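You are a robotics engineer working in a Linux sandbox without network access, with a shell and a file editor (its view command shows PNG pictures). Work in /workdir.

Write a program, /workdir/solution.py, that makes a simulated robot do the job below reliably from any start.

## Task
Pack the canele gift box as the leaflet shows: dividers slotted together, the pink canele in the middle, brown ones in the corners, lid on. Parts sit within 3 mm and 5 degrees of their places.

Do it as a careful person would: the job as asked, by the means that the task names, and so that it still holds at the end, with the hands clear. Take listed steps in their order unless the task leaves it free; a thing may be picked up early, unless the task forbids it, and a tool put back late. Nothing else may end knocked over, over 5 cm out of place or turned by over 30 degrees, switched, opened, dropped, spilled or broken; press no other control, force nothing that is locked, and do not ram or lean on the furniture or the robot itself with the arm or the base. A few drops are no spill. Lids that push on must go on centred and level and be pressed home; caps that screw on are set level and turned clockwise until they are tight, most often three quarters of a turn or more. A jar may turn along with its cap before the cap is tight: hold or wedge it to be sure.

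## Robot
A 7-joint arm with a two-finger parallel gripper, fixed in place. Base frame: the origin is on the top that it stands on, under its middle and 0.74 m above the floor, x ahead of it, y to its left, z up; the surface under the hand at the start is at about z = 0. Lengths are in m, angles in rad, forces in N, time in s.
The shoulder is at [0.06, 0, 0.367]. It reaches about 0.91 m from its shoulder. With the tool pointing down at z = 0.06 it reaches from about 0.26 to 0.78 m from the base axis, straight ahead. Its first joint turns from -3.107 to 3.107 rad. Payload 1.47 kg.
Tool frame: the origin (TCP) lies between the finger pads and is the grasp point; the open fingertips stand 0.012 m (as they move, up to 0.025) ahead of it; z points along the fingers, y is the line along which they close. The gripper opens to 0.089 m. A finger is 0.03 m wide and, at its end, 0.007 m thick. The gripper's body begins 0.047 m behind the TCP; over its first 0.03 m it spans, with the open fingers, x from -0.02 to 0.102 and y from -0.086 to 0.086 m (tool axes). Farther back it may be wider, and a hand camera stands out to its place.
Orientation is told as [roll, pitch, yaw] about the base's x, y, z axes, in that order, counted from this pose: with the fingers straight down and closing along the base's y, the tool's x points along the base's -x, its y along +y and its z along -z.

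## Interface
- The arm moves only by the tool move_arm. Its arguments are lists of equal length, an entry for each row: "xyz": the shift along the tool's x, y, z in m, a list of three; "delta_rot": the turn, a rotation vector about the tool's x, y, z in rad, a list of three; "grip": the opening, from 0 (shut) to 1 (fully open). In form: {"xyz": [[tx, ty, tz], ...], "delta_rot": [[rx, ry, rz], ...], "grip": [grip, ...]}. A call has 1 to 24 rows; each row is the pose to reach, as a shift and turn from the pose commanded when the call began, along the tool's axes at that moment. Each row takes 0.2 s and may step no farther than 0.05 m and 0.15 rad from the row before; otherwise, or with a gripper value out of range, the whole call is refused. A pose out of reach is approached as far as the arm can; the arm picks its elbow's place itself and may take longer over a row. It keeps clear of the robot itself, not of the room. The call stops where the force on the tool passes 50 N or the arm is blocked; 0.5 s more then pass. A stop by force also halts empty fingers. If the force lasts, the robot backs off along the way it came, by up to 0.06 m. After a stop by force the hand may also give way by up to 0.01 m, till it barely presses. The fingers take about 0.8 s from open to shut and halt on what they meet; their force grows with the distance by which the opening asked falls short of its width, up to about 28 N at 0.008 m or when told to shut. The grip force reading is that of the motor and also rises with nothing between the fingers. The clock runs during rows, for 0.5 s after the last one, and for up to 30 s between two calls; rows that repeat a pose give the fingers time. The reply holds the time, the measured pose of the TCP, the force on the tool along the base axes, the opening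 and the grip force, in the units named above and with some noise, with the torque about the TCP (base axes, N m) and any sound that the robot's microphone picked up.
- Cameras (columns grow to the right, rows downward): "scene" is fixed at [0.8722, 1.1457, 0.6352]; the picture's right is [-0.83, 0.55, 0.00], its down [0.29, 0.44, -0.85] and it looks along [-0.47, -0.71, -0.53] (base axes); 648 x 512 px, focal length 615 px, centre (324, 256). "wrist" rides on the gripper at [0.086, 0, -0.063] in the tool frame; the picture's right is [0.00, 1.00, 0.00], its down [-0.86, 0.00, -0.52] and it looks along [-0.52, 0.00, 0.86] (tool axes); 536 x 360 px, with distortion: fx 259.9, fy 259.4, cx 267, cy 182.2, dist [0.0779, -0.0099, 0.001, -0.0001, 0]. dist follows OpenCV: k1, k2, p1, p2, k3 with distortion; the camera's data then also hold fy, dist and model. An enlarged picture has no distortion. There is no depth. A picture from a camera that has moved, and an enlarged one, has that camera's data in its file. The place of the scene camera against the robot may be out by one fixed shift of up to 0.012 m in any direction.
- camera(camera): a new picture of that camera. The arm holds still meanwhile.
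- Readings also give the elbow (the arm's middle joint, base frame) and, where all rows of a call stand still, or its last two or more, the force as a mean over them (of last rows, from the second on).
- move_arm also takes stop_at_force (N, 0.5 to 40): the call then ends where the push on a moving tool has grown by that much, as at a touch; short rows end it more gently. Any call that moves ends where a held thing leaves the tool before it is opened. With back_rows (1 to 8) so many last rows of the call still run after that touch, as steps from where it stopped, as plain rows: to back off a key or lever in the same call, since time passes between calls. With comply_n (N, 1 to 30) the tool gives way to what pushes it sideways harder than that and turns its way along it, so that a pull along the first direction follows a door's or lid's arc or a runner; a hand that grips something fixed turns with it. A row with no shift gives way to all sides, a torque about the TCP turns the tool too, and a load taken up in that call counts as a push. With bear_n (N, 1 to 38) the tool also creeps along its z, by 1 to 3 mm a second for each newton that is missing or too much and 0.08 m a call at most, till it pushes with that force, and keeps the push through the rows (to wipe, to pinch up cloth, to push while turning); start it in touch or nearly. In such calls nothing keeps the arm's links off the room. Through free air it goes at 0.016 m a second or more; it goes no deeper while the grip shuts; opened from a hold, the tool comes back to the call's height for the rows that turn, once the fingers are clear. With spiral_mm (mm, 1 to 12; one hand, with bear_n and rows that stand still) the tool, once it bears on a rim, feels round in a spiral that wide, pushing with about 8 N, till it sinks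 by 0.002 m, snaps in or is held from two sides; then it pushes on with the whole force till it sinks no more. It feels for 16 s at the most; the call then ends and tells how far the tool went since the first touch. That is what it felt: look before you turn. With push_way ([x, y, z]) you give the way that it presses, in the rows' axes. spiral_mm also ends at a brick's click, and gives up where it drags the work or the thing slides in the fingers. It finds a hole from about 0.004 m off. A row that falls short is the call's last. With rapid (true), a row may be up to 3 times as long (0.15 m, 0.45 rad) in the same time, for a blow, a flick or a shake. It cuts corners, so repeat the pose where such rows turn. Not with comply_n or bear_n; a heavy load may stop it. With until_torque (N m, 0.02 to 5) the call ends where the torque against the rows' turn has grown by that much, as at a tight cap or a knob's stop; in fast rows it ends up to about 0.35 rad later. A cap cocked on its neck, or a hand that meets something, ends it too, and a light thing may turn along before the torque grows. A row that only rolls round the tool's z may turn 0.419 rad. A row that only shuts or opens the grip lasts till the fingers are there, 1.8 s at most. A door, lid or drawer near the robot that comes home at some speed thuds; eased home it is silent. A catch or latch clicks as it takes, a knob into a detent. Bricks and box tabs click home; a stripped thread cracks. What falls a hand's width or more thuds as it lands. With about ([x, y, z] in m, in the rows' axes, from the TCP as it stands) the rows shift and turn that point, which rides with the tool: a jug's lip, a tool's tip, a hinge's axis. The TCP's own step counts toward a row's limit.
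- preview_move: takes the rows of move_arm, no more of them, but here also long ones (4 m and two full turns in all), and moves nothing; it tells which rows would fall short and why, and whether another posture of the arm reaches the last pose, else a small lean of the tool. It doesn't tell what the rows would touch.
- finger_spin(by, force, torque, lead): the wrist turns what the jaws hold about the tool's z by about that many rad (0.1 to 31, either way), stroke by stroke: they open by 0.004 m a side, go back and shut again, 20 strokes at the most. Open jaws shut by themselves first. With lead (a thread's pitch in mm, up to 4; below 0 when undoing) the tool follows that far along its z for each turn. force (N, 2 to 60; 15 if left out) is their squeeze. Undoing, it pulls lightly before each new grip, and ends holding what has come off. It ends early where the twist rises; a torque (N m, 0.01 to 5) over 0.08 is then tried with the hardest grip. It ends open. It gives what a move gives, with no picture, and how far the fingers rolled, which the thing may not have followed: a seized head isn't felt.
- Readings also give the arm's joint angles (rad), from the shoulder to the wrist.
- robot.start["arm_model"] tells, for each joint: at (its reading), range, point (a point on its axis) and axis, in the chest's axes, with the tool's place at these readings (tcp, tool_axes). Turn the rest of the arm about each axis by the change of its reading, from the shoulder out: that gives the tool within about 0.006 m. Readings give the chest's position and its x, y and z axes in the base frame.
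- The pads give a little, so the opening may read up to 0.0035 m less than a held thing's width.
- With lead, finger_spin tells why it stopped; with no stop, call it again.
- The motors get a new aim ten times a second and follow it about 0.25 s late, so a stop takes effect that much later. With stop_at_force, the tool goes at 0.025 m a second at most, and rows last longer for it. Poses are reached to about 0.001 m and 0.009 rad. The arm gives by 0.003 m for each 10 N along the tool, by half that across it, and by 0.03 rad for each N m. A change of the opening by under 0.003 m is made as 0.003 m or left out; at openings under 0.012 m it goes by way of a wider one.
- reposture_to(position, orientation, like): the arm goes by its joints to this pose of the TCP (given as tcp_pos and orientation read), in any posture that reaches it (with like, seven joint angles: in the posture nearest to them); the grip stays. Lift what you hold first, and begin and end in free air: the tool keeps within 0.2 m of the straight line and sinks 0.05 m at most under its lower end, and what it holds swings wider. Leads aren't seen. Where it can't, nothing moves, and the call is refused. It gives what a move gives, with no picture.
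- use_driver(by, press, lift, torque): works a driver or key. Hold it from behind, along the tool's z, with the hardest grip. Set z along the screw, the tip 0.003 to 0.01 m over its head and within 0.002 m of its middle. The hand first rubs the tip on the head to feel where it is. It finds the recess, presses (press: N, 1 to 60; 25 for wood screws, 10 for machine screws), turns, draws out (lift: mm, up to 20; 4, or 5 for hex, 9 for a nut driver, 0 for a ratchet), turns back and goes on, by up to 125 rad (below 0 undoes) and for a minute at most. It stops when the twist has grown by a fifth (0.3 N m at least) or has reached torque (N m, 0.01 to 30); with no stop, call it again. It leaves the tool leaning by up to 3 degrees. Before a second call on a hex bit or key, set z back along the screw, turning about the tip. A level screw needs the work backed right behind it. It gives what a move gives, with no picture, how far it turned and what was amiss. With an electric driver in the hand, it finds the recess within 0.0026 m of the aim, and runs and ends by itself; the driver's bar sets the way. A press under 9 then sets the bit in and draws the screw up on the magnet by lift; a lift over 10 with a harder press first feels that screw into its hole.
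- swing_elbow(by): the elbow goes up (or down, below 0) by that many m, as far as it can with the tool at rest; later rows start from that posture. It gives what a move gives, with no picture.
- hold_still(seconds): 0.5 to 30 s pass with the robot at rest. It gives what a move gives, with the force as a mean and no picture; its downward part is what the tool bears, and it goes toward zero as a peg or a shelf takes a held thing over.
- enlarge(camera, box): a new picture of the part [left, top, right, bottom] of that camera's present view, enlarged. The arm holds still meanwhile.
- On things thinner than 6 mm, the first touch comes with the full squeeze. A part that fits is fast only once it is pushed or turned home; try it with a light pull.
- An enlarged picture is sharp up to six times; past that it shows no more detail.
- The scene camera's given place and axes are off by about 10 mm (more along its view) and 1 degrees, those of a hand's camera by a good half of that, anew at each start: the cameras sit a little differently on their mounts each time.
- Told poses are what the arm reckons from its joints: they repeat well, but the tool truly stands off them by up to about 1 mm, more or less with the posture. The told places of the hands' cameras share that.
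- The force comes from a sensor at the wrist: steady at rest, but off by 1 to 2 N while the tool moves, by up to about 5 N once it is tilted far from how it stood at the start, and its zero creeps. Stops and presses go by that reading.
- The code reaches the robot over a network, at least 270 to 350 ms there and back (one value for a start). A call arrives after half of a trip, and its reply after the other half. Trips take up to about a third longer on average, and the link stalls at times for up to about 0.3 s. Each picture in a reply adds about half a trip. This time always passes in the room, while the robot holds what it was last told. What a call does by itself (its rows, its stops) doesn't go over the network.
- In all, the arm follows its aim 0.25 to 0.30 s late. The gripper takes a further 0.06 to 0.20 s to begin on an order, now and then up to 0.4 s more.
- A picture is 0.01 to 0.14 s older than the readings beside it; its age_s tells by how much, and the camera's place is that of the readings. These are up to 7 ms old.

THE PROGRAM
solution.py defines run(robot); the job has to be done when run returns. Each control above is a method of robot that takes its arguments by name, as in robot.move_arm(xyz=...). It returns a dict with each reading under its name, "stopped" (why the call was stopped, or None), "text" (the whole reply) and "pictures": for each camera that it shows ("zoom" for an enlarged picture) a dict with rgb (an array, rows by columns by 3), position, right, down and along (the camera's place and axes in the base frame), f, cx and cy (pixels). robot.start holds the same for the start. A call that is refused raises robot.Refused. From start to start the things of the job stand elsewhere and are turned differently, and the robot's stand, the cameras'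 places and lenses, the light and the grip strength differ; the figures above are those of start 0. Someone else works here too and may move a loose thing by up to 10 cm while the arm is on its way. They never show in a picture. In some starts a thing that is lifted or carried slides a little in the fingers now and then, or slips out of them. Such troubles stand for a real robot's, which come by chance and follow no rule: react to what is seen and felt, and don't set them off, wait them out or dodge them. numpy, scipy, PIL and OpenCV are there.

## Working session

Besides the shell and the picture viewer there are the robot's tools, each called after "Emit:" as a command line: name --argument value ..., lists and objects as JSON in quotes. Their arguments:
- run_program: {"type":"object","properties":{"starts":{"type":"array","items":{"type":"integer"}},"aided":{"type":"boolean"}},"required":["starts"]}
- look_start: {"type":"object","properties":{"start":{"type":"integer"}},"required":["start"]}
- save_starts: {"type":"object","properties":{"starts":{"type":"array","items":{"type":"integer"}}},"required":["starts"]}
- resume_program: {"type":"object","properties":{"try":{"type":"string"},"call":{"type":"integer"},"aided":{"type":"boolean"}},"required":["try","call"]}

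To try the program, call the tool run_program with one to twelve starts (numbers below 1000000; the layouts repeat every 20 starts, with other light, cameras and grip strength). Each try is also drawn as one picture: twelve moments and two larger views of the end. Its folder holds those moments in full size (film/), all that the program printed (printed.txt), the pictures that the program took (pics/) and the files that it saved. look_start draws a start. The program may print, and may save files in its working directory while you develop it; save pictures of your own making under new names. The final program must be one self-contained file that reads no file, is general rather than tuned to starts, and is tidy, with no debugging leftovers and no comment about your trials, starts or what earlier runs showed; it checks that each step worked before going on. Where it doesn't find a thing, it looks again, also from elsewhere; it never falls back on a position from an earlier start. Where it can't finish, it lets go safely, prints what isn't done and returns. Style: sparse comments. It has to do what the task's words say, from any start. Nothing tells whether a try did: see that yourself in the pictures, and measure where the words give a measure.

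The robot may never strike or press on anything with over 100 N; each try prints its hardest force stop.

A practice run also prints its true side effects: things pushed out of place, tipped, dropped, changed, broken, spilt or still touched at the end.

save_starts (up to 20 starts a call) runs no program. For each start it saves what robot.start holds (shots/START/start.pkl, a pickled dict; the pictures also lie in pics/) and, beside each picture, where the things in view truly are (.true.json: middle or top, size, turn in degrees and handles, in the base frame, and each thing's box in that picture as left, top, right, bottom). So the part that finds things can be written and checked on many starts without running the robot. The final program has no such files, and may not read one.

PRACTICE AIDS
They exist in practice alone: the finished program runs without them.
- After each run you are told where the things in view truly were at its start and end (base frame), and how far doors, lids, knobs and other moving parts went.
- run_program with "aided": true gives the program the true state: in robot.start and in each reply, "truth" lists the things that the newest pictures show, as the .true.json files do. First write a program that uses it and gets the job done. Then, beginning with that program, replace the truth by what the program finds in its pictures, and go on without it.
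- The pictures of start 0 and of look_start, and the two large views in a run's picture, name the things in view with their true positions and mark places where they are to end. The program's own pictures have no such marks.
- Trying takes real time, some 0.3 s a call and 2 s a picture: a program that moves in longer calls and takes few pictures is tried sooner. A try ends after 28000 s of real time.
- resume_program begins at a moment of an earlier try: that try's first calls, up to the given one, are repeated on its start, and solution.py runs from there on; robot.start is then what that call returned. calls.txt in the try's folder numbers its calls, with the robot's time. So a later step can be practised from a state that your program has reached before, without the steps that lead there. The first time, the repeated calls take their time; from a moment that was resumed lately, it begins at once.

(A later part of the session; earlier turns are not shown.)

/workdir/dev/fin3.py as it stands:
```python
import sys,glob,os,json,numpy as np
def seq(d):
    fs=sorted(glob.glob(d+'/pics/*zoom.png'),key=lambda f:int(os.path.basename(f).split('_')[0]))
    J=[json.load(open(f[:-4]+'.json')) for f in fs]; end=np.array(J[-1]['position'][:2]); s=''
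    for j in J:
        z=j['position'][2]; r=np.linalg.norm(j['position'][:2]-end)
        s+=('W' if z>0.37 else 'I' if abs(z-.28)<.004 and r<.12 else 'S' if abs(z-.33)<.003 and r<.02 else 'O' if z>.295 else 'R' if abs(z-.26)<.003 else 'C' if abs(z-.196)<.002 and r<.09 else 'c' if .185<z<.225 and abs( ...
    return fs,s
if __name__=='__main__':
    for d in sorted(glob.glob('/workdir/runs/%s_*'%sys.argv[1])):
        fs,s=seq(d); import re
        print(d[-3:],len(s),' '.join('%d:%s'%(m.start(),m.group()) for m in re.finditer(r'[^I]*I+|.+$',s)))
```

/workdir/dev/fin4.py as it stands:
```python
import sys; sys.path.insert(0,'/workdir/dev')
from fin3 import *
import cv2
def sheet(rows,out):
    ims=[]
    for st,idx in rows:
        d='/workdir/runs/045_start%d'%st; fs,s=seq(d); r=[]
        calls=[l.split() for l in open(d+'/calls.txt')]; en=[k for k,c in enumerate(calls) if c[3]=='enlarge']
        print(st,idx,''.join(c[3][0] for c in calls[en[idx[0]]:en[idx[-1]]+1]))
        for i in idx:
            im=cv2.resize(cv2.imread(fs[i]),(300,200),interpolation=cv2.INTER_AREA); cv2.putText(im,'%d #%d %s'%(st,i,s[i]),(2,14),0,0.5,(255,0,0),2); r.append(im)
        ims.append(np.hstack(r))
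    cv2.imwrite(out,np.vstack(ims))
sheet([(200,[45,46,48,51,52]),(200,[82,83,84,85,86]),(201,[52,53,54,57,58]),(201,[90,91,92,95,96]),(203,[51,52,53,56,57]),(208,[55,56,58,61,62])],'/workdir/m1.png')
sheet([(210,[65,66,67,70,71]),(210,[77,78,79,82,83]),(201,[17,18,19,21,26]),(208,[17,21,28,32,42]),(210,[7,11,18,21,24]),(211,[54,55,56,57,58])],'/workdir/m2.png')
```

```bash
cd /workdir && (python dev/fin.py 046 > /tmp/a.txt 2>&1 & python dev/fin2.py 046 > /tmp/b.txt 2>&1; wait); cat /tmp/a.txt /tmp/b.txt; python dev/fin3.py 046; cmp solution.py runs/046_start219/solution.py && cmp solution.py runs/045_start200/solution.py && echo same
```

```text
212 cal 0.83 box m1.00 [454.5 332.2] div max 0.8 mm 0.2 deg can [0.5 2.8 2.  2.7 1.5 2.7 2.1 1.5 3. ] pics after 5
213 cal 0.94 box m1.00 [396.5 328.3] div max 0.9 mm 0.3 deg can [0.9 2.4 1.1 2.  2.5 3.1 3.  2.8 1.2] pics after 5
214 cal 0.75 box m1.00 [394.6 327.3] div max 1.5 mm 0.4 deg can [0.8 1.4 1.9 1.6 1.9 2.8 4.4 2.  1.2] pics after 5
215 cal 0.81 box m1.00 [383.9 386.2] div max 1.4 mm 0.1 deg can [0.3 2.6 2.5 1.  2.  1.9 3.6 2.5 3.4] pics after 5
216 cal 0.87 box m1.00 [387.9 374.2] div max 1.2 mm 0.1 deg can [0.9 3.3 1.  2.2 1.2 3.2 2.4 2.2 1.9] pics after 5
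217 cal 0.92 box m1.00 [407.6 326. ] div max 0.8 mm 0.3 deg can [0.8 2.9 1.4 2.  3.1 2.3 0.9 4.4 3.3] pics after 5
218 cal 0.84 box m1.00 [285.3 378. ] div max 1.3 mm 0.2 deg can [0.4 4.6 1.6 2.3 2.2 1.8 2.6 2.2 2.5] pics after 5
219 cal 0.92 box m1.00 [326.3 381.5] div max 1.0 mm 0.4 deg can [1.5 2.  2.2 2.3 5.  2.7 3.1 2.5 2.6] pics after 5
212 slant max 3.0 from above [0.6 0.5 1.2 0.2 1.2 1.3 0.9 1.  0.2] true []
213 slant max 3.1 from above [0.6 0.4 0.2 0.7 1.  1.3 0.2 0.8 0.6] true []
214 slant max 4.4 from above [0.7 0.4 0.3 0.7 0.4 1.3 1.6 0.2 0.1] true []
215 slant max 3.6 from above [0.2 1.  1.4 1.  0.8 0.2 1.8 0.6 0.7] true []
Traceback (most recent call last):
  File "/workdir/dev/fin2.py", line 31, in <module>
    k=max(i for i,j in enumerate(J) if abs(j['position'][2]-0.196)<0.003 and i+1 in ins and np.linalg.norm(np.subtract(j['position'][:2],J[i+1]['position'][:2])-((Bp@pl)[:2,3]-Bp[:2,3]))<0.012)
ValueError: max() iterable argument is empty
212 87 0:WWbbbbbObbbI 12:ObbbI 17:OxbbI 22:OxbbI 27:OcxbCI 33:OcbbCI 39:OcxbCI 45:OcxbCI 51:OcxbCI 57:OcbbCI 63:OcxbCI 69:OcxbCI 75:OcxbCII 82:OxxbS
213 115 0:WWbRbbbObbbI 12:ObbbI 17:OxbbI 22:OxbbI 27:OcxbCI 33:OcbbCI 39:OcxbCI 45:CI 47:OcxbCI 53:OcxbCI 59:OcbbCI 65:OcxbCI 71:OcxbCI 77:CI 79:OcxbCII 86:CI 88:CI 90:CI 92:CI 94:CI 96:CI 98:CI 100:CI 102:CI 104:CI 106:CI 108:CI 110:OxxbS
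214 89 0:WWbRbbbOxbbI 12:ObbbI 17:OxbbI 22:OxbbI 27:OcxbCI 33:OcbbCI 39:OcxbCI 45:OcxbCI 51:OcxbCI 57:OcbbCI 63:OcxbCI 69:OcxbCI 75:CI 77:OcxbCII 84:OxxbS
215 102 0:WWbRbbbOxbbI 12:ObbbI 17:OxbbI 22:OxbbI 27:OcxbCI 33:OcxbCI 39:OcxbCI 45:OcxbCI 51:OcxCII 57:OcxbCI 63:OcbbCI 69:OcxxCII 76:OcxbCI 82:OcxbCI 88:OcxbCI 94:CII 97:OxxbS
216 87 0:WWbRbbbOxbbI 12:ObbbI 17:OxbbI 22:OxbbI 27:OcxbcI 33:OcbbcI 39:OcxbcI 45:OcxbcI 51:OcxbcI 57:OcbbcI 63:OcxbcI 69:OcxbcI 75:OcxbcII 82:OxbbS
217 89 0:WWbRbbbOxbbI 12:ObbbI 17:OxbbI 22:OxbbI 27:OcxbCI 33:OcbbCI 39:OcxbCI 45:CI 47:OcxbCI 53:OcxbCI 59:OcbbCI 65:OcxbCI 71:OcxbCI 77:OcxbCII 84:OxxbS
218 98 0:WWbRbbbOxbbI 12:OxbbI 17:OxbbI 22:OxbbI 27:OcxbCI 33:OcxbCI 39:OcxbCI 45:OcxbCI 51:OcxxcxbCI 60:OcbbCI 66:OcxcxbCI 74:OcxbCI 80:OcxCII 86:OcxbCII 93:OxxbS
219 91 0:WWbbbbbObbbI 12:ObbbI 17:OxbbI 22:OxbbI 27:OcxbCI 33:OcbbCI 39:OcxbCI 45:OcxbCI 51:OcxbCI 57:OcbbCI 63:OcxcxbCI 71:OcxbCI 77:OcxcxbCII 86:OxbbS
same
```

View /workdir/m1.png

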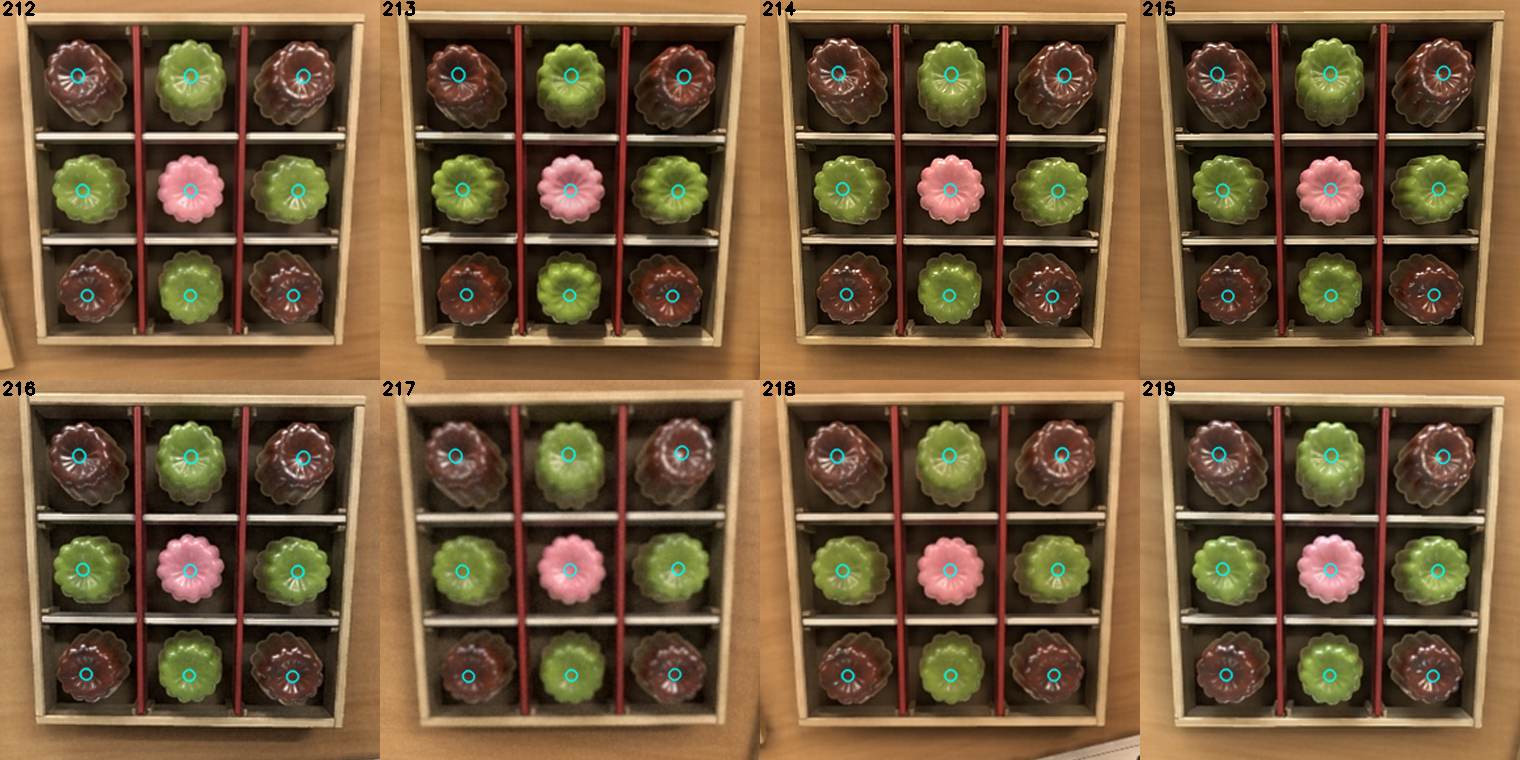

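```bash
cd /workdir && sed -i 's/-0.196)<0.003/-0.196)<0.006/' dev/fin2.py && python dev/fin2.py 046; sed -i 's/045_start/046_start/; /^sheet(/d' dev/fin4.py && echo "sheet([(215,[51,52,53,56,57]),(215,[69,70,72,75,76]),(218,[51,52,53,54,55]),(218,[80,81,82,85,86]),(213,[83,84,86,88,90])],'/workdir/m2.png')" >> dev/fin4.py && python dev/fin4.py
```

```text
212 slant max 3.0 from above [0.6 0.5 1.2 0.2 1.2 1.3 0.9 1.  0.2] true []
213 slant max 3.1 from above [0.6 0.4 0.2 0.7 1.  1.3 0.2 0.8 0.6] true []
214 slant max 4.4 from above [0.7 0.4 0.3 0.7 0.4 1.3 1.6 0.2 0.1] true []
215 slant max 3.6 from above [0.2 1.  1.4 1.  0.8 0.2 1.8 0.6 0.7] true []
216 slant max 3.3 from above [0.3 0.6 1.  1.5 0.7 0.6 1.5 0.4 0.5] true []
217 slant max 4.4 from above [0.8 1.  0.7 0.7 1.4 1.2 0.9 1.3 0.7] true []
218 slant max 4.6 from above [0.4 0.5 0.3 1.  0.8 0.1 0.3 0.1 0.8] true []
219 slant max 5.0 from above [1.  0.3 0.9 0.9 1.3 0.4 0.2 1.5 1.2] true []
215 [51, 52, 53, 56, 57] emreremmmmmmmmemememre
215 [69, 70, 72, 75, 76] emremrememmmmremrememre
218 [51, 52, 53, 54, 55] ememrememmmmmmmmmmmmmrme
218 [80, 81, 82, 85, 86] ememhremmmmmmmremrememe
213 [83, 84, 86, 88, 90] emrememememememe
```

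View /workdir/m2.png

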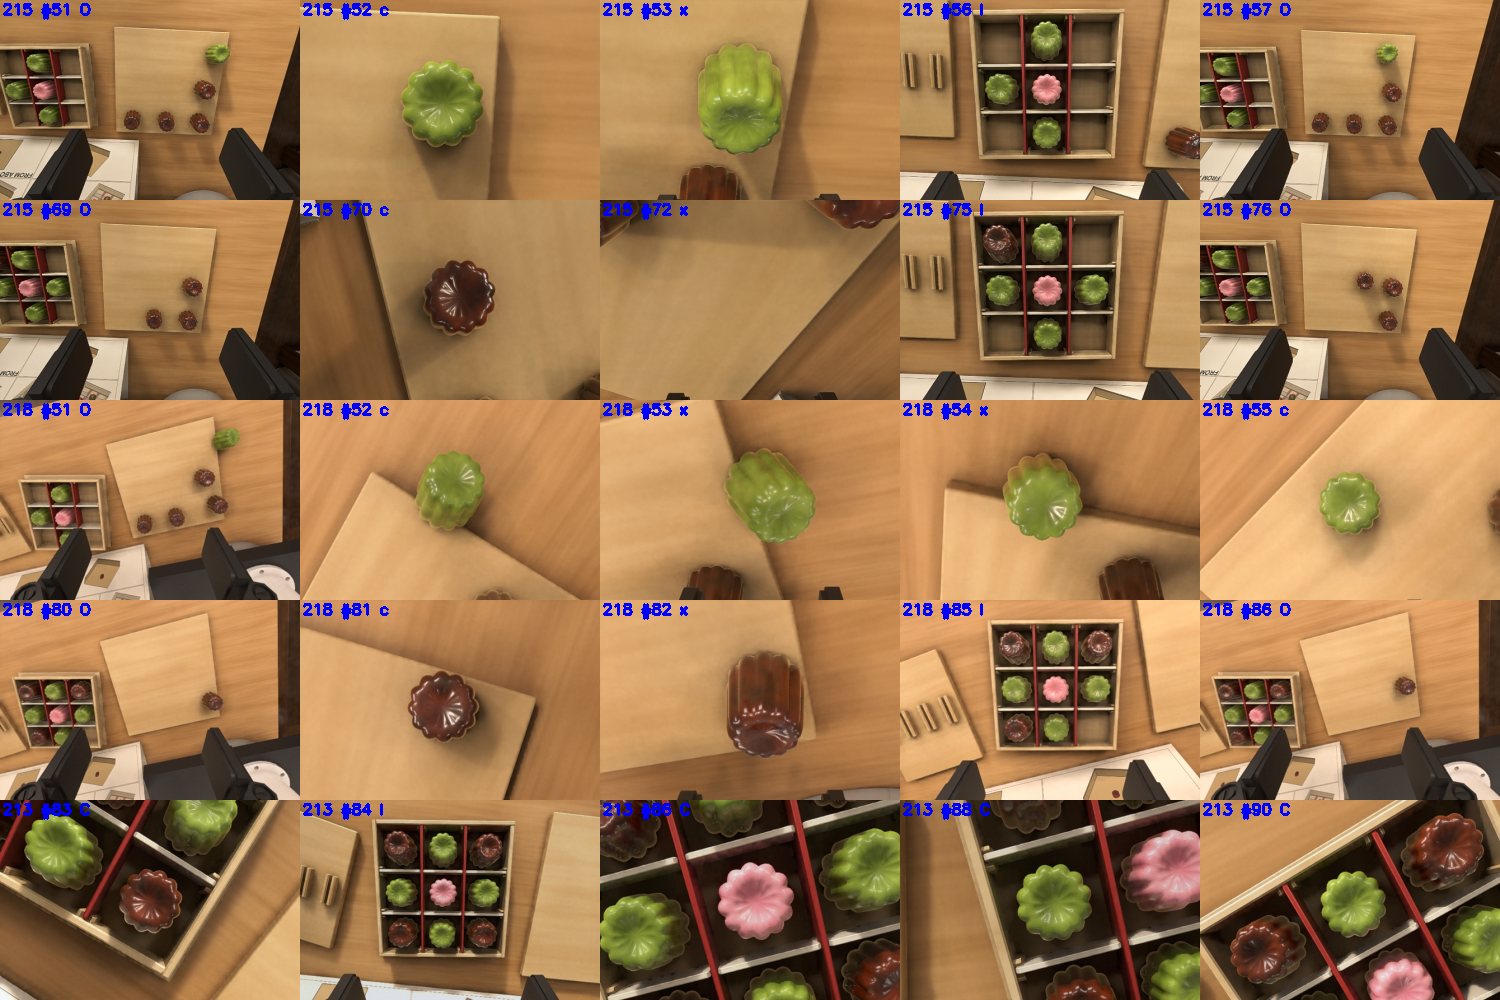

